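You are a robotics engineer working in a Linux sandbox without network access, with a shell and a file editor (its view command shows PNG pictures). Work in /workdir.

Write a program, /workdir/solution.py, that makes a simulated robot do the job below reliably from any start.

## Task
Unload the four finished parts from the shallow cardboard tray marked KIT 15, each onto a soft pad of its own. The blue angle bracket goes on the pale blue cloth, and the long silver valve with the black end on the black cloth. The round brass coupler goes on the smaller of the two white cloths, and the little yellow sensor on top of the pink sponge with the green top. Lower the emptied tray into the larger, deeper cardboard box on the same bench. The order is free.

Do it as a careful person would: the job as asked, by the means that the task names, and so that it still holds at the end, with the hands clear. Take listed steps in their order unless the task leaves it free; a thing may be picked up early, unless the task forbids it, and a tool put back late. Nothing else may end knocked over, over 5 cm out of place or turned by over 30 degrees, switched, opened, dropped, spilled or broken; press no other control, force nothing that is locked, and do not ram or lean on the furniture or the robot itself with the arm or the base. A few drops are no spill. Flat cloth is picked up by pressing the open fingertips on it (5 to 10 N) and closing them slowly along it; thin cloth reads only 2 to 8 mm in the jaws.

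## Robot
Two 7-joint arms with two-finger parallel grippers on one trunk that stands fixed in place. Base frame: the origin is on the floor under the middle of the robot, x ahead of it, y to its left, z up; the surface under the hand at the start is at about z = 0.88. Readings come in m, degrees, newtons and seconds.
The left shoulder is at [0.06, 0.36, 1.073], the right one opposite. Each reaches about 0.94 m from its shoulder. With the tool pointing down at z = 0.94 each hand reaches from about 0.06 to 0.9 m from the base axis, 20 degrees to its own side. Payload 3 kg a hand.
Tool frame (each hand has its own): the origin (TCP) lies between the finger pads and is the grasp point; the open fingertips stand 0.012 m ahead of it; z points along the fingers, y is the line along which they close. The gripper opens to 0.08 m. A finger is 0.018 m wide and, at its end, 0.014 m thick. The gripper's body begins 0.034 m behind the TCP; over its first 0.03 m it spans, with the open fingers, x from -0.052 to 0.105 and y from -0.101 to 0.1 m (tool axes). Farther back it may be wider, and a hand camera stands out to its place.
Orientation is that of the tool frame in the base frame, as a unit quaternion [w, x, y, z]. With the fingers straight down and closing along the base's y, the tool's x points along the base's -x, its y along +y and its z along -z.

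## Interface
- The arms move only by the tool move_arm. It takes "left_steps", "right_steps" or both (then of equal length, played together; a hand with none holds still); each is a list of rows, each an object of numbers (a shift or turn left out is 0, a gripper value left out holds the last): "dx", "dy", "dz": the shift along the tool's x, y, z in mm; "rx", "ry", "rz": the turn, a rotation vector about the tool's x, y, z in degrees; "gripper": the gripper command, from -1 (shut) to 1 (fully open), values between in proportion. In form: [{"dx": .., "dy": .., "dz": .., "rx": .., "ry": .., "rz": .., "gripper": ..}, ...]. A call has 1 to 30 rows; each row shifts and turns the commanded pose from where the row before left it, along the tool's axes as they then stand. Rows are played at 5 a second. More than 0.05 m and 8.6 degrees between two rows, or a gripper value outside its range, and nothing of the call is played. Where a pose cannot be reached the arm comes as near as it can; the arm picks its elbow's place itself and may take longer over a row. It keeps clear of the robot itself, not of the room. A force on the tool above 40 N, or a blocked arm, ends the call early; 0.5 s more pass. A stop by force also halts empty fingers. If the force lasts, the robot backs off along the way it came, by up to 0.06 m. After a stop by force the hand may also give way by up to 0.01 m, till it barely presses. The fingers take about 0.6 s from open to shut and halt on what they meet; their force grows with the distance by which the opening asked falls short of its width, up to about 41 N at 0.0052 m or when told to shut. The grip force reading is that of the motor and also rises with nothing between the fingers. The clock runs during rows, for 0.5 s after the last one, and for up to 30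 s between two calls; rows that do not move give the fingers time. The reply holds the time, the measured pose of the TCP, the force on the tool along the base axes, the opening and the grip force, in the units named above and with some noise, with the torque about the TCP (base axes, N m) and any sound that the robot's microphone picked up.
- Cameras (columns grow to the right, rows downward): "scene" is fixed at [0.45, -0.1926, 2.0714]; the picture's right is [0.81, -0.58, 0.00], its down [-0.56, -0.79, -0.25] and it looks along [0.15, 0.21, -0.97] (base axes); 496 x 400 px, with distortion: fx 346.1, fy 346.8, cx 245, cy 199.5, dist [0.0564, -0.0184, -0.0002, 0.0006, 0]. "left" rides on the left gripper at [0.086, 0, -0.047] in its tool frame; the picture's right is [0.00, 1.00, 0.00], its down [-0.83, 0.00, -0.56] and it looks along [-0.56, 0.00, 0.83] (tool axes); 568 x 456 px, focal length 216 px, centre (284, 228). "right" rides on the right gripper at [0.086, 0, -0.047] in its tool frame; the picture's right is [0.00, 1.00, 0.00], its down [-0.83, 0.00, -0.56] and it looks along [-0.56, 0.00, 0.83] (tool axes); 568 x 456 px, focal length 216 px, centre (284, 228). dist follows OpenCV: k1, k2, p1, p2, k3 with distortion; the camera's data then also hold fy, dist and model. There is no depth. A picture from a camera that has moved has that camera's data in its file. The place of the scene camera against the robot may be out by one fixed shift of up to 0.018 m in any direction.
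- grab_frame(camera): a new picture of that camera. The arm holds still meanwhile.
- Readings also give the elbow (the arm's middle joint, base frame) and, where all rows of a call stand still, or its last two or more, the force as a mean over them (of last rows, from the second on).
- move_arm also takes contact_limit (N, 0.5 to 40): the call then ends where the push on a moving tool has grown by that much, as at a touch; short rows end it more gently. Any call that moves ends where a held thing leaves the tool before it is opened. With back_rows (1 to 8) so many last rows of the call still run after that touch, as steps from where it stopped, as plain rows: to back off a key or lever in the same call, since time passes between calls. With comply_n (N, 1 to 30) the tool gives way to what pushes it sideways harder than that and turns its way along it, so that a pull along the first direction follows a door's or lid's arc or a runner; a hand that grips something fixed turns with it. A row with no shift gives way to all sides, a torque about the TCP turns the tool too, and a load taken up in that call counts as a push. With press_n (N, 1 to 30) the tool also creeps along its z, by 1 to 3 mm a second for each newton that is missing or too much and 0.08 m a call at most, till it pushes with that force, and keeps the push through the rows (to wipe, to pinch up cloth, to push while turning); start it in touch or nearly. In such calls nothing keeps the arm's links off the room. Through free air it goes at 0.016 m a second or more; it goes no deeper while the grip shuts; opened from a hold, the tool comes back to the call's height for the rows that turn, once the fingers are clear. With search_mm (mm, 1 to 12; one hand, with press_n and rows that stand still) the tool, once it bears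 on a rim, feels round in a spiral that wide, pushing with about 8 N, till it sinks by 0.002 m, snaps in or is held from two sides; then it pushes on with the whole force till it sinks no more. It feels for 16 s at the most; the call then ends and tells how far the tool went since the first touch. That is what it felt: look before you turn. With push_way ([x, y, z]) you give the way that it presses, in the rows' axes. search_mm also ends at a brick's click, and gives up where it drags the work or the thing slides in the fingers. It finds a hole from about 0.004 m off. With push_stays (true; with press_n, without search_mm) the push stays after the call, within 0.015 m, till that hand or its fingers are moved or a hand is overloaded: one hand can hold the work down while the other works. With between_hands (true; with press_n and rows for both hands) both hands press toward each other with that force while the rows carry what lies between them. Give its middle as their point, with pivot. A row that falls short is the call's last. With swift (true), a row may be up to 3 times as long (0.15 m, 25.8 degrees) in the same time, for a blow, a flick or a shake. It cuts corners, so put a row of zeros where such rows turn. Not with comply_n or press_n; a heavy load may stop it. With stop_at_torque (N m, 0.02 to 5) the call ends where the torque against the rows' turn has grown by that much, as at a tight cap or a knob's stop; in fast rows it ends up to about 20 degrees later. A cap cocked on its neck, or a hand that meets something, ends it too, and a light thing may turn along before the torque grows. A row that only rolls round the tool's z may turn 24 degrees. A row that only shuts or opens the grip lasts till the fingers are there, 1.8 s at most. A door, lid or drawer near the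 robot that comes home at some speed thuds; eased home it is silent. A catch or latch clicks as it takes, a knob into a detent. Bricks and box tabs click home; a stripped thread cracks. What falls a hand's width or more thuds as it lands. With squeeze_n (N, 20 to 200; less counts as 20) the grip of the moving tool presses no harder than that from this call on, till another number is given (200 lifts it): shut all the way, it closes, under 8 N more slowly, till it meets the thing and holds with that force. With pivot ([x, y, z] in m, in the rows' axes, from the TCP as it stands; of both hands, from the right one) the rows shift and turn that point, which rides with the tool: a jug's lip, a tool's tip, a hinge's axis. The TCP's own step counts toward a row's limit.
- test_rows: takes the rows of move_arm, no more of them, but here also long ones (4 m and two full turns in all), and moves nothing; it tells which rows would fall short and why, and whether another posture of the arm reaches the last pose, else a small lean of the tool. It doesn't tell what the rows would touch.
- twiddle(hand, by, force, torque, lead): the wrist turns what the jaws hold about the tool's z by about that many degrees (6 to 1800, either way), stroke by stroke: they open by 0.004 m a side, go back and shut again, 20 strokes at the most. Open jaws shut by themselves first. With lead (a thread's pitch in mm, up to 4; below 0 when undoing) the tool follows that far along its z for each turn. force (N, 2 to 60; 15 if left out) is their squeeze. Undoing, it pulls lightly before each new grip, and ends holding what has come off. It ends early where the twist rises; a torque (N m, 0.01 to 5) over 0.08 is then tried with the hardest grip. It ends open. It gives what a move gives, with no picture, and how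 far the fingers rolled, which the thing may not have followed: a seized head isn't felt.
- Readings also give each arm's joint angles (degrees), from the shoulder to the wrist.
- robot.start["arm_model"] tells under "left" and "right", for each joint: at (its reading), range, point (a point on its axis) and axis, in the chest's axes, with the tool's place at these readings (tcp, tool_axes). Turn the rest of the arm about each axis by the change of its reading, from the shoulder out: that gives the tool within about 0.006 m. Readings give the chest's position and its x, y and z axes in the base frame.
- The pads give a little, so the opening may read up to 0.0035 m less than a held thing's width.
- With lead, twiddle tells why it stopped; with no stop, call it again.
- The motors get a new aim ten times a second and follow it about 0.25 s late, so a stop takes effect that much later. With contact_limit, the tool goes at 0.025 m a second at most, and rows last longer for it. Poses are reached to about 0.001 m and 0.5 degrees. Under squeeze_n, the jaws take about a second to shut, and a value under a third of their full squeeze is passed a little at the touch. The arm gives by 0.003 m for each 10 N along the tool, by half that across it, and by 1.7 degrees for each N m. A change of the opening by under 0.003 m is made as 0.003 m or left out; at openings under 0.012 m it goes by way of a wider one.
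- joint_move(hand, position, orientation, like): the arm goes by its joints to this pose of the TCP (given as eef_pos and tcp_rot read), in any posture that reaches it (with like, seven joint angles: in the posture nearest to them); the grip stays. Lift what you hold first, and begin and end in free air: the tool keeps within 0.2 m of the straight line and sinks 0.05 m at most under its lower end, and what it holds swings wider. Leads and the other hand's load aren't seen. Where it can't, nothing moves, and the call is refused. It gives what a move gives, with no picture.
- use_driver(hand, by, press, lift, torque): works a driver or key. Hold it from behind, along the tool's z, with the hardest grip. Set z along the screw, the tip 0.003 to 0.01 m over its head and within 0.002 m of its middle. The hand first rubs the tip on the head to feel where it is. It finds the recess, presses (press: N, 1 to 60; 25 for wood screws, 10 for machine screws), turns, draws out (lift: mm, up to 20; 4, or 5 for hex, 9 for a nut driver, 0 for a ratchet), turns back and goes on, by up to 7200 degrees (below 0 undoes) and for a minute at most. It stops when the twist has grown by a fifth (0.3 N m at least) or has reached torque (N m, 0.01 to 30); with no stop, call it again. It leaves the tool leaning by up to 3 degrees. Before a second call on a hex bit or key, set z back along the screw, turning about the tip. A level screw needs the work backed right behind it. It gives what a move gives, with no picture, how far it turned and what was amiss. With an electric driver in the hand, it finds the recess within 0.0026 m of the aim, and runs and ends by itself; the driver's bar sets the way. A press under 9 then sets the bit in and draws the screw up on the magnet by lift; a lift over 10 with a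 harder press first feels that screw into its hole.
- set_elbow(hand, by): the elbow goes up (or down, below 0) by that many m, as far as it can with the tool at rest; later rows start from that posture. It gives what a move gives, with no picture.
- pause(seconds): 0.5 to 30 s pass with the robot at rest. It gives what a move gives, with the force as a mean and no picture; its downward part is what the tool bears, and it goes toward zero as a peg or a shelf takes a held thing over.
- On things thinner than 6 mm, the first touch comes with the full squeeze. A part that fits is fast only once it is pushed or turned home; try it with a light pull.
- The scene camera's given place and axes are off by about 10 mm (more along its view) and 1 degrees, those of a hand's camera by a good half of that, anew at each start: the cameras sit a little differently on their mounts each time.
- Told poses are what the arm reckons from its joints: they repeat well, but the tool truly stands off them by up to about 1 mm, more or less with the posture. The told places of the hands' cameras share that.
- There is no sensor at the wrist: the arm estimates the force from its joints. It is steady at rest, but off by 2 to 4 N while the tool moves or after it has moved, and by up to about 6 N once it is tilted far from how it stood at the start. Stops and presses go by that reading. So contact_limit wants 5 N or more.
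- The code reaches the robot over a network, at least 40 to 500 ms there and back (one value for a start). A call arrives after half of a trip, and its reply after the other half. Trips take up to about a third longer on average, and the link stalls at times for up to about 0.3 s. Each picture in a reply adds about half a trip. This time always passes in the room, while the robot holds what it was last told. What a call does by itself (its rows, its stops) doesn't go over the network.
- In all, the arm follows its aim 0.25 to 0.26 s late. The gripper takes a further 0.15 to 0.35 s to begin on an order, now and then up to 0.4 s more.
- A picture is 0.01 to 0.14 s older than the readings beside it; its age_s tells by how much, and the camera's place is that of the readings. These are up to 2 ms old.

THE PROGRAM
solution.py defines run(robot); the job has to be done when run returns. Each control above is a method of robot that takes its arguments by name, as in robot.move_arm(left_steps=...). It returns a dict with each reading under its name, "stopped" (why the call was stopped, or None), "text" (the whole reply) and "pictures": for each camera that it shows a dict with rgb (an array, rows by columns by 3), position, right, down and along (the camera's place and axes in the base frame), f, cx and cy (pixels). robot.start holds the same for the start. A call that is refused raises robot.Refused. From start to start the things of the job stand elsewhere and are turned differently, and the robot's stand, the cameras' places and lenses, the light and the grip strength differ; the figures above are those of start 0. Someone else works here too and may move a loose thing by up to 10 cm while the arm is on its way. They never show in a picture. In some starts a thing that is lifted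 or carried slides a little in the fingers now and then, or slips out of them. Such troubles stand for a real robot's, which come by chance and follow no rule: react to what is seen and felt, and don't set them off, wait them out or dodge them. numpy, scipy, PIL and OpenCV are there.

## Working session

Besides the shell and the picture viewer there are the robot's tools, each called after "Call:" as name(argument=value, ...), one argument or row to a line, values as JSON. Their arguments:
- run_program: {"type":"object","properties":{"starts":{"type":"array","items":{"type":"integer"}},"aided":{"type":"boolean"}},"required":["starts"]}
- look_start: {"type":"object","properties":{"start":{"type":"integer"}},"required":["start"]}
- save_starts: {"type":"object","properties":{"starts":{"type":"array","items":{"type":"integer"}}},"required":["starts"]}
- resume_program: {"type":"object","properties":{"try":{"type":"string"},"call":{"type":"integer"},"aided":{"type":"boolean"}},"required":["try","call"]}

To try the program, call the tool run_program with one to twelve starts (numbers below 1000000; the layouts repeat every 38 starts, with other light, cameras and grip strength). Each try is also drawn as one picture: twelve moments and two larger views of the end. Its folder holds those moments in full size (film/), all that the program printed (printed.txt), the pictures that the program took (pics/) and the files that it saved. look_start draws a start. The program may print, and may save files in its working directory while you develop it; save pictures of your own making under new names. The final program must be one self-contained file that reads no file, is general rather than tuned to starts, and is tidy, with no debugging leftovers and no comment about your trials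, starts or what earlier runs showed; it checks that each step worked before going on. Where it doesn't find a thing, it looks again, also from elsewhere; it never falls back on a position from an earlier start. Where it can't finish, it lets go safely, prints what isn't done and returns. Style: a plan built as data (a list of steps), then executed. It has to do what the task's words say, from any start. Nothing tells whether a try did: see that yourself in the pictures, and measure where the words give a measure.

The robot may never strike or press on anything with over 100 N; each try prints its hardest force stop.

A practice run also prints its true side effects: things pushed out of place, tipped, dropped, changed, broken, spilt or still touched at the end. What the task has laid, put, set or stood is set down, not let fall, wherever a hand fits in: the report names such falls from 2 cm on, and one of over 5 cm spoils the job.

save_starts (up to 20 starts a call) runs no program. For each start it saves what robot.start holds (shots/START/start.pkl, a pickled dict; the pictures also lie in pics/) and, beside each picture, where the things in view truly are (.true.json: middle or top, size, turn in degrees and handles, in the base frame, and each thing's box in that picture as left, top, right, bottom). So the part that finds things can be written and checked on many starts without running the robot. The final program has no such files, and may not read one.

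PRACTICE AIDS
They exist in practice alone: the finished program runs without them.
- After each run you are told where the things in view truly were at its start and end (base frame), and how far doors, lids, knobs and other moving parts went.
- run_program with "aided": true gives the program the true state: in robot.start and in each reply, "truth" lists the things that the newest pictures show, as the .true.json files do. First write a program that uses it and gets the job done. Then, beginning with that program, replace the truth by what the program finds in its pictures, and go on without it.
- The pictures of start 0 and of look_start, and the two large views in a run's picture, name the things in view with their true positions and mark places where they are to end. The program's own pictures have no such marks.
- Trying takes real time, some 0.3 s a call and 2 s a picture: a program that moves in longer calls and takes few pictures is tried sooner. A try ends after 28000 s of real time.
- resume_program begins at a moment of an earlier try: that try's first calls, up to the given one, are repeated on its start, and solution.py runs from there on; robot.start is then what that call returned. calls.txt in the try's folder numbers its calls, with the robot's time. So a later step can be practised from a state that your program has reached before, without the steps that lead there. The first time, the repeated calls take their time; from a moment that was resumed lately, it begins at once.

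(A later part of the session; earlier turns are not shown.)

```bash
cd /workdir; ls; ls dev runs; wc -l dev/p*.py
```

```text
__pycache__
dev
pics
runs
shots
solution.py
start0
tmp
dev:
ba.py
base.py
build.sh
col.py
data.py
drop.sh
ed.py
end.py
kin.py
lib.py
marks.py
mk.py
mock.py
ov.py
ov2.py
ov3.py
ov4.py
ov5.py
p0.py
p2.py
p3.py
p4.py
p5.py
p6.py
replay.py
resume.py
sheet.py
slips.py
state.py
t1.py
t10.py
t11.py
t12.py
t13.py
t14.py
t15.py
t16.py
t17.py
t18.py
t19.py
t2.py
t20.py
t21.py
t22.py
t23.py
t24.py
t25.py
t26.py
t3.py
t4.py
t5.py
t6.py
t7.py
t8.py
t9.py
tb.py
tr.py
util.py
zlog.py
zsab.py

runs:
003_start0
004_start0
005_start0
005_start1
005_start10
005_start11
005_start2
005_start3
005_start4
005_start5
005_start6
005_start7
005_start8
005_start9
006_start0
007_start0
008_start1
008_start2
008_start22
008_start27
008_start3
008_start8
009_start27
010_start0
010_start1
010_start14
010_start27
010_start3
010_start5
011_start10
011_start11
011_start12
011_start13
011_start4
011_start6
011_start7
011_start9
012_start0
013_start0
014_start0
015_start0
016_start0
017_start7
018_start15
018_start16
018_start17
018_start18
019_start15
019_start16
019_start17
019_start18
019_start19
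019_start20
020_start21
020_start23
020_start24
020_start25
020_start26
020_start40
020_start53
020_start54
020_start55
020_start56
020_start57
020_start58
  178 dev/p0.py
  402 dev/p2.py
  161 dev/p3.py
  384 dev/p4.py
  144 dev/p5.py
  444 dev/p6.py
 1713 total
```

```bash
cd /workdir; cat dev/p0.py dev/p2.py
```

```text
"""Unload the kit tray onto the soft pads, then lower the tray into the shipping box.

The hand cameras are calibrated on the fingertips, and every thing is located by fitting its shape to
the pictures. Grips, set-downs and routes are chosen with a model of the arms and of what was seen.
Lengths are in metres, angles in radians unless named otherwise, poses are 4 x 4 matrices.
"""
from collections import Counter, namedtuple
from itertools import product

import cv2
import numpy as np
from scipy.optimize import least_squares
from scipy.sparse.csgraph import dijkstra
from scipy.spatial.distance import cdist
from scipy.spatial.transform import Rotation

# ---------------------------------------------------------------------------------------- geometry

X, Y, Z = np.eye(3)
RANDOM = np.random.default_rng(0)


def turn(axis, angle):
    """Rotation matrices about one axis, for an angle or an array of angles."""
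    x, y, z = axis
    cross = np.array([[0, -z, y], [z, 0, -x], [-y, x, 0]], float)
    angle = np.asarray(angle, float)[..., None, None]
    return np.eye(3) + np.sin(angle) * cross + (1 - np.cos(angle)) * (cross @ cross)


def frame(rotation=np.eye(3), position=(0, 0, 0)):
    rotation, position = np.asarray(rotation, float), np.asarray(position, float)
    pose = np.zeros(np.broadcast_shapes(rotation.shape[:-2], position.shape[:-1]) + (4, 4))
    pose[..., :3, :3], pose[..., :3, 3], pose[..., 3, 3] = rotation, position, 1
    return pose


def twist(values):
    """The pose given by a shift and a rotation vector."""
    return frame(Rotation.from_rotvec(values[3:]).as_matrix(), values[:3])


def apply(pose, points):
    return points @ np.swapaxes(pose[..., :3, :3], -1, -2) + pose[..., None, :3, 3]


def moved(pose, shift):
    return frame(position=shift) @ pose


def raised(pose, height):
    return moved(pose, (0, 0, height))


def unit(vectors):
    return vectors / np.maximum(np.linalg.norm(vectors, axis=-1, keepdims=True), 1e-9)


def heading(pose):
    return np.arctan2(pose[1, 0], pose[0, 0])


def shortfall(value, wanted):
    """A cost that grows from 0 to 1 as the value falls from what is wanted to nothing."""
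    return (np.maximum(wanted - value, 0) / wanted) ** 2


def gap(pose, other):
    """How far two poses lie apart, as a distance and an angle."""
    between = np.linalg.inv(pose) @ other
    return np.linalg.norm(between[:3, 3]), Rotation.from_matrix(between[:3, :3]).magnitude()


# ------------------------------------------------------------------------------------------ shapes

class Solid:
    """A box, or a round prism standing in that box, of one material. Extents are given in mm."""

    def __init__(self, material, x, y, z, sides=4):
        self.material = material
        low, high = np.array([x, y, z], float).T / 1000
        self.centre, self.half = (low + high) / 2, (high - low) / 2
        angles = (np.arange(sides) + 0.5) * 2 * np.pi / sides
        ring = np.c_[np.cos(angles), np.sin(angles), 0 * angles] * (np.sqrt(2) if sides == 4 else 1)
        self.corners = self.centre + np.r_[ring - Z, ring + Z] * self.half

    def edges(self):
        """Points along the edges: place, direction, and the normals of the two faces that meet there."""
        foot, top = np.split(self.corners, 2)
        walls = unit(np.cross(np.roll(foot, -1, 0) - foot, Z))
        lines = []
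        for i in range(len(foot)):
            after = (i + 1) % len(foot)
            lines += [(foot[i], foot[after], walls[i], -Z), (top[i], top[after], walls[i], Z),
                      (foot[i], top[i], walls[i], walls[i - 1])]
        spacing = max(0.004, self.half.max() / 8)
        rows = []
        for start, end, one, other in lines:
            count = int(np.linalg.norm(end - start) / spacing + 0.5)
            rows += [(start + (end - start) * (k + 1) / (count + 1), unit(end - start), one, other)
                     for k in range(count)]
        return np.array(rows)


class Shape:
    """What a thing looks like (solids), what it blocks (blocks) and the ways it can lie (rests)."""

    def __init__(self, solids, blocks=None, rests=(np.eye(3),), period=360):
        self.solids, self.blocks, self.rests, self.period = solids, blocks or solids, rests, period
        self.edges = [solid.edges() for solid in solids]
        self.corners = np.concatenate([solid.corners for solid in solids])
        self.edge_points = np.concatenate([self.corners] + [edges[::2, 0] for edges in self.edges])
        self.low, self.high = self.corners.min(0), self.corners.max(0)
        self.middle = (self.low + self.high) / 2
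        self.radius = np.linalg.norm(self.high - self.low) / 2

    def lying(self, rotation, x, y, floor):
        """The pose, with this rotation, that has the middle over (x, y) and rests on the floor."""
        middle, lowest = rotation @ self.middle, (rotation[..., 2, :] @ self.corners.T).min(-1)
        return frame(rotation, np.stack([x - middle[..., 0], y - middle[..., 1], floor - lowest], -1))


def slab(material, length, width, height, period=180):
    return Shape([Solid(material, (-length / 2, length / 2), (-width / 2, width / 2), (0, height))], period=period)


def carton(length, width, height, wall=4):
    x, y = length / 2, width / 2
    sheets = [((-x, x), (-y, y), (0, wall)),
              ((-x, x), (-y, wall - y), (0, height)), ((-x, x), (y - wall, y), (0, height)),
              ((-x, wall - x), (-y, y), (0, height)), ((x - wall, x), (-y, y), (0, height))]
    return Shape([Solid('card', (-x, x), (-y, y), (0, height))], [Solid('card', *s) for s in sheets], period=180)


UPRIGHT, ON_SIDE, ON_OTHER_SIDE, ON_BACK = (turn(X, a * np.pi / 2) for a in (0, 1, -1, 2))
ON_END, ON_OTHER_END = turn(Y, -np.pi / 2), turn(Y, np.pi / 2)

SHAPES = {
    'bracket': Shape([Solid('blue', (-30, 30), (-25, 25), (0, 5)), Solid('blue', (-30, 30), (20, 25), (0, 45))],
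                     rests=(UPRIGHT, ON_OTHER_SIDE, ON_END, ON_OTHER_END, turn(X, np.radians(138)))),
    'valve': Shape([Solid('silver', (-52, 18), (-14, 14), (0, 29)), Solid('black', (18, 52), (-15, 15), (0, 38)),
                    Solid('amber', (26, 46), (-10, 10), (38, 52))]
                   + [Solid('amber', (x - 5.5, x + 5.5), (-5.5, 5.5), (29, 33), 6) for x in (-38, -17, 4)],
                   [Solid('silver', (-52, 18), (-15, 15), (0, 33)), Solid('black', (18, 52), (-15, 15), (0, 40)),
                    Solid('plug', (25, 46), (-11, 11), (40, 53))],
                   rests=(UPRIGHT, ON_SIDE, ON_OTHER_SIDE)),
    'coupler': Shape([Solid('brass', (-12.5, 12.5), (-12.5, 12.5), (0, 19), 10),
                      Solid('silver', (-13.5, 13.5), (-13.5, 13.5), (19, 41), 10),
                      Solid('steel', (-14, 14), (-14, 14), (41, 42), 10),
                      Solid('amber', (-6.8, 6.8), (-6.8, 6.8), (41.7, 42), 18)],
                     [Solid('body', (-12, 12), (-12, 12), (0, 42))], rests=(UPRIGHT, ON_SIDE, ON_BACK)),
    'sensor': Shape([Solid('yellow', (-27, 13), (-13, 13), (0, 22)), Solid('silver', (13, 27), (-5, 5), (6, 16))],
                    rests=(UPRIGHT, ON_SIDE, ON_OTHER_SIDE, ON_BACK, ON_END, ON_OTHER_END)),
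    'tray': carton(240, 180, 45),
    'box': carton(300, 240, 90),
    'blue cloth': slab('pale', 220, 220, 1, 90),
    'black cloth': slab('black', 220, 220, 1, 90),
    'large white cloth': slab('white', 220, 220, 1, 90),
    'small white cloth': slab('rag', 157, 157, 2, 90),
    'sponge': Shape([Solid('green', (-45, 45), (-30, 30), (24, 32)), Solid('pink', (-44, 44), (-29, 29), (0, 25))],
                    period=180),
    # The ink mixer is bolted to the bench, so it also tells where the rail, the shelf and the press behind it are.
    'mixer': Shape([Solid('olive', (-130, 130), (-130, 130), (0, 100)),
                    Solid('olive', (118, 130), (-126, 126), (100, 255)),
                    Solid('olive', (130, 155), (-130, 130), (0, 4))],
                   [Solid('body', (-130, 130), (-131, 131), (0, 257)),
                    Solid('handle', (-170, -130), (-110, 110), (30, 220)),
                    Solid('flange', (130, 155), (-130, 130), (0, 8)),
                    Solid('tubs', (-330, -100), (-500, -180), (0, 125)),
                    Solid('rail', (320, 360), (-900, 1150), (0, 70)),
                    Solid('post', (322, 355), (1115, 1150), (70, 700)),
                    Solid('post', (322, 355), (-70, -35), (70, 700)),
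                    Solid('shelf', (80, 360), (-900, 1150), (700, 1000)),
                    Solid('press', (620, 900), (-900, 0), (0, 520))]),
}
BENCH, SHEET = 0.88, 0.004
LAMP = np.array([(-0.016, 0, 0.022)])
BETWEEN_ARMS = np.array([0.52, 0, BENCH])


# ------------------------------------------------------------------------------------------ vision

ANY = 9
# Each material as soft ranges (zero, full, full, zero) of its brightness against the bench's, of the
# strength and hue (degrees) of its log colour ratios, and of its cream tint.
MATERIALS = {
    'card': dict(strength=(0.1, 0.38, 0.8, 1.1), hue=(36, 48, 65, 72)),
    'blue': dict(strength=(0.15, 0.55, ANY, 10), hue=(195, 210, 255, 270)),
    'yellow': dict(strength=(0.45, 0.9, ANY, 10), hue=(58, 66, 86, 96)),
    'brass': dict(strength=(0.3, 0.8, ANY, 10), hue=(42, 52, 76, 86)),
    'amber': dict(strength=(0.08, 0.45, ANY, 10), hue=(38, 50, 80, 95)),
    'olive': dict(strength=(0.12, 0.6, ANY, 10), hue=(64, 71, 95, 110)),
    'green': dict(strength=(0.1, 0.45, ANY, 10), hue=(115, 132, 170, 190)),
    'pink': dict(strength=(0.1, 0.3, ANY, 10), hue=(300, 320, 370, 390)),
    'pale': dict(strength=(0.02, 0.11, 0.2, 0.35), hue=(180, 205, 255, 280), light=(0.6, 0.9, ANY, 10)),
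    'silver': dict(strength=(-2, -1, 0.08, 0.42), light=(0.35, 0.75, ANY, 10)),
    'steel': dict(strength=(-2, -1, 0.12, 0.42), light=(0.15, 0.4, ANY, 10)),
    'black': dict(strength=(-2, -1, 0.3, 0.9), light=(-2, -1, 0.3, 0.75)),
    'white': dict(strength=(-2, -1, 0.08, 0.14), cream=(-0.15, 0.4, ANY, 10)),
    'pad': dict(light=(-2, -1, 0.1, 0.9)),
}
MATERIALS['rag'] = MATERIALS['white']
# How closely an outline can be told, in metres; a rag is only roughly square.
GRAIN = dict.fromkeys(MATERIALS, 0.001) | {'rag': 0.0025}
NOMINAL_MOUNT = frame(np.array([[0, -0.8269, -0.5623], [1, 0, 0], [0, -0.5623, 0.8269]]), (0.086, 0, -0.047))
PAD_FACE = dict(x=0.0088, inner=0.0015, outer=0.0091, rear=-0.0065, tip=0.0093)

FEATURE_WEIGHTS = np.float32([1, 1.5, 1.5])
EDGE_SIDE = np.array([[1, 2, 3, 3, 3, 2, 0, 0, 0, 0, 0, 0, 0]], np.float32) / 14

Marks = namedtuple('Marks', 'points normals targets found quality')
Sighting = namedtuple('Sighting', 'pose match seen')


def colour_features(rgb):
    """Log brightness and the log ratios red : green and green : blue."""
    sharp, soft = (np.log(cv2.GaussianBlur(rgb.astype(np.float32), (0, 0), blur) + 4) for blur in (0.6, 1.1))
    return np.dstack([sharp.max(2), soft[..., 0] - soft[..., 1], soft[..., 1] - soft[..., 2]])


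def edge_directions(features):
    """The direction of the change at each pixel, as a vector of twice its angle that fades where there is only grain."""
    dx, dy = (cv2.Sobel(features, -1, *order, scale=1 / 8) * FEATURE_WEIGHTS for order in ((1, 0), (0, 1)))
    tensor = np.dstack([term.sum(2) for term in (dx * dx - dy * dy, 2 * dx * dy, dx * dx + dy * dy)])
    tensor = cv2.GaussianBlur(tensor, (0, 0), 0.9)
    return tensor[..., :2] / (tensor[..., 2:] + 0.012 ** 2)


def sample(image, pixels):
    flat = pixels.reshape(-1, pixels.shape[-2], 2).astype(np.float32)
    return cv2.remap(image, flat, None, cv2.INTER_LINEAR).reshape(pixels.shape[:-1] + image.shape[2:])


class Camera:
    """What is learnt about one hand camera: how it sits on its mount, and what grey looks like to it."""

    def __init__(self):
        self.offset = np.zeros(6)
        self.grey = np.zeros(3, np.float32)

    def balance(self, views):
        pixels = np.concatenate([view.features[:280:4, ::4].reshape(-1, 3) for view in views])
        pixels = pixels[pixels[:, 0] > np.percentile(pixels[:, 0], 35)]
        for width in (0.25, 0.15, 0.08):
            self.grey = np.median(pixels[np.hypot(*(pixels - self.grey)[:, 1:].T) < width], 0)


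class View:
    """One picture of a hand camera."""

    def __init__(self, picture, camera, opening):
        self.camera, self.opening = camera, opening
        self.told = frame(np.array([picture[k] for k in ('right', 'down', 'along')]).T, picture['position'])
        self.focal, self.centre = picture['f'], np.array([picture['cx'], picture['cy']])
        self.features = colour_features(picture['rgb'])
        self.directions = edge_directions(self.features)
        self.maps, self.mask = {}, None

    def pose(self, offset=None):
        return self.told @ twist(self.camera.offset if offset is None else offset)

    def tool(self):
        return self.told @ np.linalg.inv(NOMINAL_MOUNT)

    def project(self, points, offset=None):
        """Pixels of base-frame points; those behind the camera land far outside the picture."""
        pose = self.pose(offset)
        local = (points - pose[:3, 3]) @ pose[:3, :3]
        return local[..., :2] / np.maximum(local[..., 2:], 1e-4) * self.focal + self.centre

    def likeness(self, material):
        """How much each pixel looks like the material, from 0 to 1."""
        if material not in self.maps:
            light, red, yellow = np.moveaxis(self.features - self.camera.grey, 2, 0)
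            values = dict(light=np.exp(light), strength=np.hypot(red, yellow), cream=light + 4 * (yellow - red),
                          hue=(np.degrees(np.arctan2(yellow, red)) - 30) % 360 + 30)
            grades = [np.interp(values[k], span, (0, 1, 1, 0)) for k, span in MATERIALS[material].items()]
            self.maps[material] = np.prod(grades, 0).astype(np.float32)
        return self.maps[material]

    def unobstructed(self):
        """1 where the picture shows the room, 0 where it shows the hand."""
        if self.mask is None:
            self.mask = np.ones(self.features.shape[:2], np.float32)
            for solid in hand_outline(self.opening):
                pixels = self.project(apply(self.tool(), solid.corners)).clip(-3000, 3000)
                cv2.fillConvexPoly(self.mask, cv2.convexHull(pixels.astype(np.int32)), 0)
            self.mask = cv2.erode(self.mask, np.ones((7, 7)), borderValue=0)
        return self.mask

    def blank_out(self, shape, pose):
        """Count a thing that the hand holds as part of the hand."""
        camera, (height, width) = self.pose(), self.unobstructed().shape
        columns, rows = np.meshgrid(np.arange(1.5, width, 4), np.arange(1.5, height, 4))
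        rays = np.c_[(np.c_[columns.ravel(), rows.ravel()] - self.centre) / self.focal, np.ones(rows.size)]
        free = np.min([crossings(camera[:3, 3], apply(camera, rays), pose, block) for block in shape.blocks], 0) > 1
        self.mask *= cv2.resize(cv2.erode(np.float32(free).reshape(rows.shape), np.ones((5, 5))), (width, height))

    def trace(self, material, points, directions, outward, reach):
< truncated lines 300-317 >
...rops = np.maximum(change[..., 0], 0.7 * inside[..., 0] * contrast / (contrast + 0.2))
        best = (drops * (1 - 0.3 * np.abs(steps) / reach)).argmax(1)
        rows, inner = np.arange(len(best)), best.clip(1, len(steps) - 2)
        before, peak, after = (drops[rows, inner + k] for k in (-1, 0, 1))
        offsets = steps[inner] + 0.25 * ((after - before) / np.maximum(2 * peak - before - after, 1e-6)).clip(-2, 2)
        found = (peak > 0.17) & (best == inner)
        targets = pixels + (offsets * found)[:, None] * zoom * normals
        doubled = np.c_[normals[:, 0] ** 2 - normals[:, 1] ** 2, 2 * normals.prod(1)]
        parallel = (sample(self.directions, targets) * doubled).sum(1)
        filled = np.minimum(2 * inside[:, len(steps) // 2, 0], 1)
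        quality = (found + parallel * filled) / 2 * np.exp(-(offsets * found / 3) ** 2)
        return Marks(points, normals / zoom, targets, found, quality)


def hand_outline(opening):
    """The fingers and the body of a hand as its own camera sees them, in the tool frame."""
    half = opening * 500
    solids = [Solid('hand', (-20, 22), (-100, 100), (-42, -34))]
    for sign in (-1, 1):
        for inner, outer, z in ((-2, 15, (-10, 11)), (6, 21, (-20, -8)), (8, 27, (-34, -18))):
            solids.append(Solid('hand', (-11, 11), sorted((sign * (half + inner), sign * (half + outer))), z))
    return solids


def crossings(eye, points, pose, solid):
    """Where the sight lines enter a slightly shrunk solid, as a share of the way to the points (inf: nowhere)."""
    start = (eye - pose[:3, 3]) @ pose[:3, :3] - solid.centre
    way = (points - eye) @ pose[:3, :3] + 1e-12
    half = np.maximum(solid.half - 0.001, 0.0003)
    near, far = (-np.sign(way) * half - start) / way, (np.sign(way) * half - start) / way
    return np.where((near.max(1) < far.min(1)) & (far.min(1) > 0), near.max(1), np.inf)


def outline_marks(view, shape, pose, others, reach):
    """Trace the part of a thing's outline that this view can show. Also gives the size of the whole outline."""
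    eye, marks, total = view.pose()[:3, 3], [], 0
    for solid, edges in zip(shape.solids, shape.edges):
        points = apply(pose, edges[:, 0])
        directions, one, other = (edges[:, k] @ pose[:3, :3].T for k in (1, 2, 3))
        facing, sight = (((eye - points) * one).sum(1) > 0) != (((eye - points) * other).sum(1) > 0), unit(eye - points)
        keep = facing & (np.abs((sight * directions).sum(1)) < 0.9)
        total += keep.sum()
        keep &= sample(view.unobstructed(), view.project(points).clip(-9, 2000)) > 0.99
        if not keep.any():
            continue
        for place, block in [(pose, s) for s in shape.solids if s is not solid] + others:
            entry = crossings(eye, points, place, block)
            keep &= entry == np.inf if block.material == solid.material != 'card' else entry > 0.99
        if keep.any():
            marks.append(view.trace(solid.material, points[keep], directions[keep], (one + other)[keep], reach))
    return (Marks(*map(np.concatenate, zip(*marks))) if marks else None), total


def misfit(view, marks, move=np.eye(4), offset=None):
    """Distances in the picture between the moved outline and the edges that were found."""
    pixels = view.project(apply(move, marks.points[marks.found]), offset)
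    return ((pixels - marks.targets[marks.found]) * marks.normals[marks.found]).sum(1)


def shifted(shape, pose, values):
    """The move by a shift and a rotation vector about the middle of a thing."""
    middle = frame(position=apply(pose, shape.middle[None])[0])
    return middle @ twist(values) @ np.linalg.inv(middle)


ON_PLANE, IN_SPACE = np.eye(6)[[0, 1, 5]], np.eye(6)


def fit(views, shape, pose, others=(), reaches=(9, 5, 3), freedoms=ON_PLANE):
    """Move a thing from a first guess till its outline lies on the edges in the pictures."""
    scale = np.repeat([0.01, 0.01 / shape.radius], 3)
    for reach in reaches:
        traced = [(view, outline_marks(view, shape, pose, list(others), reach)[0]) for view in views]
        traced = [(view, marks) for view, marks in traced if marks is not None]
        if sum(marks.found.sum() for _, marks in traced) < 8:
            break

        def errors(values):
            move = shifted(shape, pose, values @ freedoms * scale)
            return np.concatenate([misfit(view, marks, move) for view, marks in traced] + [values])

        values = least_squares(errors, np.zeros(len(freedoms)), loss='cauchy', f_scale=reach / 3, max_nfev=8).x
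        pose = shifted(shape, pose, values @ freedoms * scale) @ pose
    return judge(views, shape, pose, others)


def judge(views, shape, pose, others=()):
    """The share of the outline in view that lies on edges, and how much of the outline the best view shows."""
    hits = shown = seen = 0
    for view in views:
        marks, total = outline_marks(view, shape, pose, list(others), 4)
        if marks is not None:
            hits += marks.quality.sum()
            shown += len(marks.found)
            seen = max(seen, len(marks.found) / total)
    return Sighting(pose, hits / (shown + 4), seen)


def guess_mixer(views):
    """The mixer's likeliest pose, square to the robot and to one side: where its walls part olive from the rest."""
    pairs = [((140, y, 4), (173, y, 0)) for y in (-90, -30, 30, 90)]
    for side, k in product((-1, 1), range(4)):
        pairs += [((60 * k - 90, 130 * side, 15), (60 * k - 90, 148 * side, 0)),
                  ((-112, 130 * side, 20 + 20 * k), (-148, 130 * side, 20 + 20 * k)),
                  ((112, 130 * side, 30 + 20 * k), (148, 130 * side, 30 + 20 * k)),
                  ((130, 112 * side, 120 + 35 * k), (130, 148 * side, 120 + 35 * k))]
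    x, y = np.mgrid[0.2:1.1:0.012, -1:1:0.012].reshape(2, -1)
    poses = frame(turn(Z, np.pi * (y > 0)), np.c_[x, y, np.full_like(x, BENCH)])
    score = 0
    for view in views:
        inner, outer = (view.project(apply(poses, points / 1000)).clip(-9, 2000) for points in np.swapaxes(pairs, 0, 1))
        shown = sample(view.unobstructed(), inner) * sample(view.unobstructed(), outer)
        score += (shown * (sample(view.likeness('olive'), inner) - sample(view.likeness('olive'), outer))).sum(1)
    return poses[score.argmax()], score.max()


def guesses(views, shape, rest, area, floor, count, taken=()):
    """Likely poses of a thing in an area (x from, x to, y from, y to) and off the taken places, by its plan view."""
    cell = np.clip(shape.radius / 14, 0.0025, 0.01)
    rim = int(shape.radius * 1.2 / cell) + 4
    xs, ys = (np.arange(low - rim * cell, high + rim * cell, cell) for low, high in np.reshape(area, (2, 2)))
    base = shape.lying(rest, 0, 0, floor)
    layers = []
    for solid in shape.solids:
        corners = apply(base, solid.corners)
        height = 0.85 * corners[:, 2].max() + 0.15 * corners[:, 2].min()
        grid = np.stack(np.broadcast_arrays(xs[None], ys[:, None], height), -1)
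        total = weight = 0
        for view in views:
            pixels = view.project(grid).clip(-9, 2000)
            shown = sample(view.unobstructed(), pixels)
            total, weight = total + shown * (sample(view.likeness(solid.material), pixels) - 0.3), weight + shown
        layers.append((corners, total / np.maximum(weight, 1)))
    yaws = np.radians(np.arange(0, shape.period, 15))
    scores = np.zeros((len(yaws), len(ys), len(xs)), np.float32)
    for score, yaw in zip(scores, yaws):
        for corners, layer in layers:
            inside = np.zeros((2 * rim + 1,) * 2, np.float32)
            plan = (corners @ turn(Z, yaw).T)[:, :2] / cell + rim
            cv2.fillConvexPoly(inside, cv2.convexHull(np.round(plan).astype(np.int32)), 1)
            ring = cv2.dilate(inside, np.ones((7, 7))) - inside
            score += cv2.filter2D(layer, -1, inside / inside.sum() - 0.8 * ring / ring.sum())
    scores, xs, ys = scores[:, rim:-rim, rim:-rim], xs[rim:-rim], ys[rim:-rim]
    spots = np.stack(np.broadcast_arrays(xs[None], ys[:, None], BENCH), -1)
    for pose, other in taken:
        local = np.abs(apply(np.linalg.inv(pose), spots) - other.middle)[..., :2]
        scores[:, (local < (other.high - other.middle)[:2] + 0.6 * (shape.high - shape.middle)[:2].min()).all(-1)] = 0
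    poses = []
    for _ in range(count):
        k, row, column = np.unravel_index(scores.argmax(), scores.shape)
        if scores[k, row, column] < 0.12:
            break
        poses.append(shape.lying(turn(Z, yaws[k]) @ rest, xs[column], ys[row], floor))
        like = np.arange(k - 2, k + 3) % len(yaws)
        scores[like, max(row - 6, 0):row + 7, max(column - 6, 0):column + 7] = 0
    return poses


def edge_support(view, shape, poses, blur):
    """For many poses of a thing at once, how well its edges follow those in the picture that touch its materials."""
    own = cv2.dilate(np.max([view.likeness(solid.material) for solid in shape.solids], 0), np.ones((3, 3)))
    blur = np.clip(blur * view.focal / np.linalg.norm(poses[0, :3, 3] - view.told[:3, 3]), 1, 12)
    field = blur * cv2.GaussianBlur(view.directions * (own * view.unobstructed())[..., None], (0, 0), blur)
    edges = np.concatenate(shape.edges)
    edges = edges[::len(edges) // 40]
    pixels, ahead = (view.project(apply(poses, edges[:, 0] + step * edges[:, 1])) for step in (0, 0.001))
    x, y = np.moveaxis(unit(ahead - pixels), -1, 0)
    return (sample(field, pixels.clip(-9, 2000)) * np.stack([y * y - x * x, -2 * x * y], -1)).sum(-1).mean(-1)


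def colour_support(view, shape, poses):
    """For many poses of a thing at once, how well the picture shows the materials of its main solids."""
    grades = []
    for solid in shape.solids[:2]:
        pixels = view.project(apply(poses, solid.centre + 0.6 * (solid.corners[::len(solid.corners) // 8] - solid.centre)))
        grades.append(sample(view.likeness(solid.material) * view.unobstructed(), pixels.clip(-9, 2000)).mean(-1))
    return np.mean(grades, 0)


def leaning_guess(views, shape, near, size=12000):
    """A likely pose of a thing that fell near a point and may lean on something, by a random search that narrows."""
    tilts = Rotation.from_rotvec(RANDOM.uniform(-0.9, 0.9, (size, 3)) * (1, 1, 0)).as_matrix()
    rotations = tilts @ turn(Z, RANDOM.uniform(0, 2 * np.pi, size)) @ RANDOM.choice(shape.rests, size)
    places = (near + RANDOM.uniform(-1, 1, (size, 3)) * (0.06 + shape.radius / 2)) * (1, 1, 0)
    places[::5, 2] = RANDOM.uniform(0, 0.09, size // 5)
    for spread in (0.2, 0.15, 0.11, 0.08, 0.05, 0.03):
        poses = shape.lying(rotations, *(places + BENCH * Z).T)
        scores = (sum(edge_support(view, shape, poses, 0.4 * spread * shape.radius) for view in views)
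                  * sum(colour_support(view, shape, poses) for view in views) ** 2)
        parents = np.repeat(np.argsort(-scores)[:200], 20)
        noise = RANDOM.normal(0, 0.6 * spread, (len(parents), 6))
        rotations = Rotation.from_rotvec(noise[:, 3:]).as_matrix() @ rotations[parents]
        places = places[parents] + noise[:, :3] * shape.radius * (0.6, 0.6, 0.2)
        places[:, 2] = places[:, 2].clip(0, None)
    return poses[scores.argmax()]


def lamp_contrast(view, pose):
    """How clearly the view shows a pale spot on the face where the sensor, lying so, has its lamp."""
    spots = LAMP + np.mgrid[-5:6, -5:6, :1].reshape(3, -1).T / 1000
    ring = 0.005 * np.r_[[np.zeros(3)], turn(Z, np.radians(range(0, 360, 45))) @ X]
    pixels = view.project(apply(pose, spots[:, None] + ring))
    blue = sample(view.features, pixels.clip(-9, 2000)) @ (1, -1, -1)
    return (blue[:, 0] - blue[:, 1:].max(1)).max()


def pad_edges(opening):
    """The tip and outer edges of the black face of both finger pads: points, directions, outward."""
    face, rows = PAD_FACE, []
    for sign, share in product((-1, 1), np.linspace(0.2, 0.8, 5)):
        y = sign * (opening / 2 + face['inner'] + share * (face['outer'] - face['inner']))
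        z = face['rear'] + share * (face['tip'] - face['rear'])
        rows += [((face['x'], y, face['tip']), Y, Z), ((face['x'], sign * (opening / 2 + face['outer']), z), Z, sign * Y)]
    return np.swapaxes(np.array(rows), 0, 1)


def pad_marks(view, reach):
    points, directions, outward = pad_edges(view.opening)
    tool = view.tool()
    return view.trace('pad', apply(tool, points), directions @ tool[:3, :3].T, outward @ tool[:3, :3].T, reach)


def align_on_pads(camera, views):
    """A first estimate of the camera's shift on its mount, from where its pictures show the finger pads."""
    dark = cv2.GaussianBlur(np.mean([view.likeness('pad') for view in views], 0), (0, 0), 1.5)
    points, _, outward = pad_edges(views[0].opening)
    probes = np.concatenate([points + depth * outward for depth in (0.0015, -0.0015, -0.006)])
    probes, weights = apply(np.linalg.inv(NOMINAL_MOUNT), probes), np.repeat([-1, 1, 0.5], len(points))
    steps = np.arange(-0.024, 0.0241, 0.001)
    shifts = np.stack(np.meshgrid(steps, steps, 0, indexing='ij'), -1).reshape(-1, 3)
    best = []
    for depth in np.arange(-0.04, 0.0401, 0.002):
        local = probes - (shifts + depth * Z)[:, None]
        score = sample(dark, local[..., :2] / local[..., 2:] * views[0].focal + views[0].centre) @ weights
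        best.append((score.max(), *shifts[score.argmax(), :2], depth))
    camera.offset = np.r_[max(best)[1:], 0, 0, 0]


def calibrate(cameras, views, things, blocks):
    """Refine the cameras' offsets and the things' poses together, on the pads and on the things' outlines."""
    names = list(things)
    for reach in (5, 3, 3):
        pads = [(view, pad_marks(view, reach)) for view in views]
        traced = [(view, name, outline_marks(view, SHAPES[name], things[name], blocks(name), reach)[0])
                  for view in views for name in names]

        def unpack(values):
            offsets = dict(zip(cameras, values[:6 * len(cameras)].reshape(-1, 6) * 0.008))
            moves = values[6 * len(cameras):].reshape(-1, 3) * (0.01, 0.01, 0.1) @ ON_PLANE
            return offsets, {name: shifted(SHAPES[name], things[name], move) for name, move in zip(names, moves)}

        def errors(values):
            offsets, moves = unpack(values)
            return np.concatenate([misfit(view, marks, offset=offsets[view.camera]) for view, marks in pads]
                                  + [misfit(view, marks, moves[name], offsets[view.camera])
                                     for view, name, marks in traced if marks is not None] + [values])

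        start = np.r_[np.concatenate([camera.offset for camera in cameras]) / 0.008, np.zeros(3 * len(names))]
        offsets, moves = unpack(least_squares(errors, start, loss='cauchy', f_scale=reach / 3, max_nfev=10).x)
        for camera in cameras:
            camera.offset = offsets[camera]
        things.update({name: moves[name] @ things[name] for name in names})
    for view in views:
        view.mask = None
```

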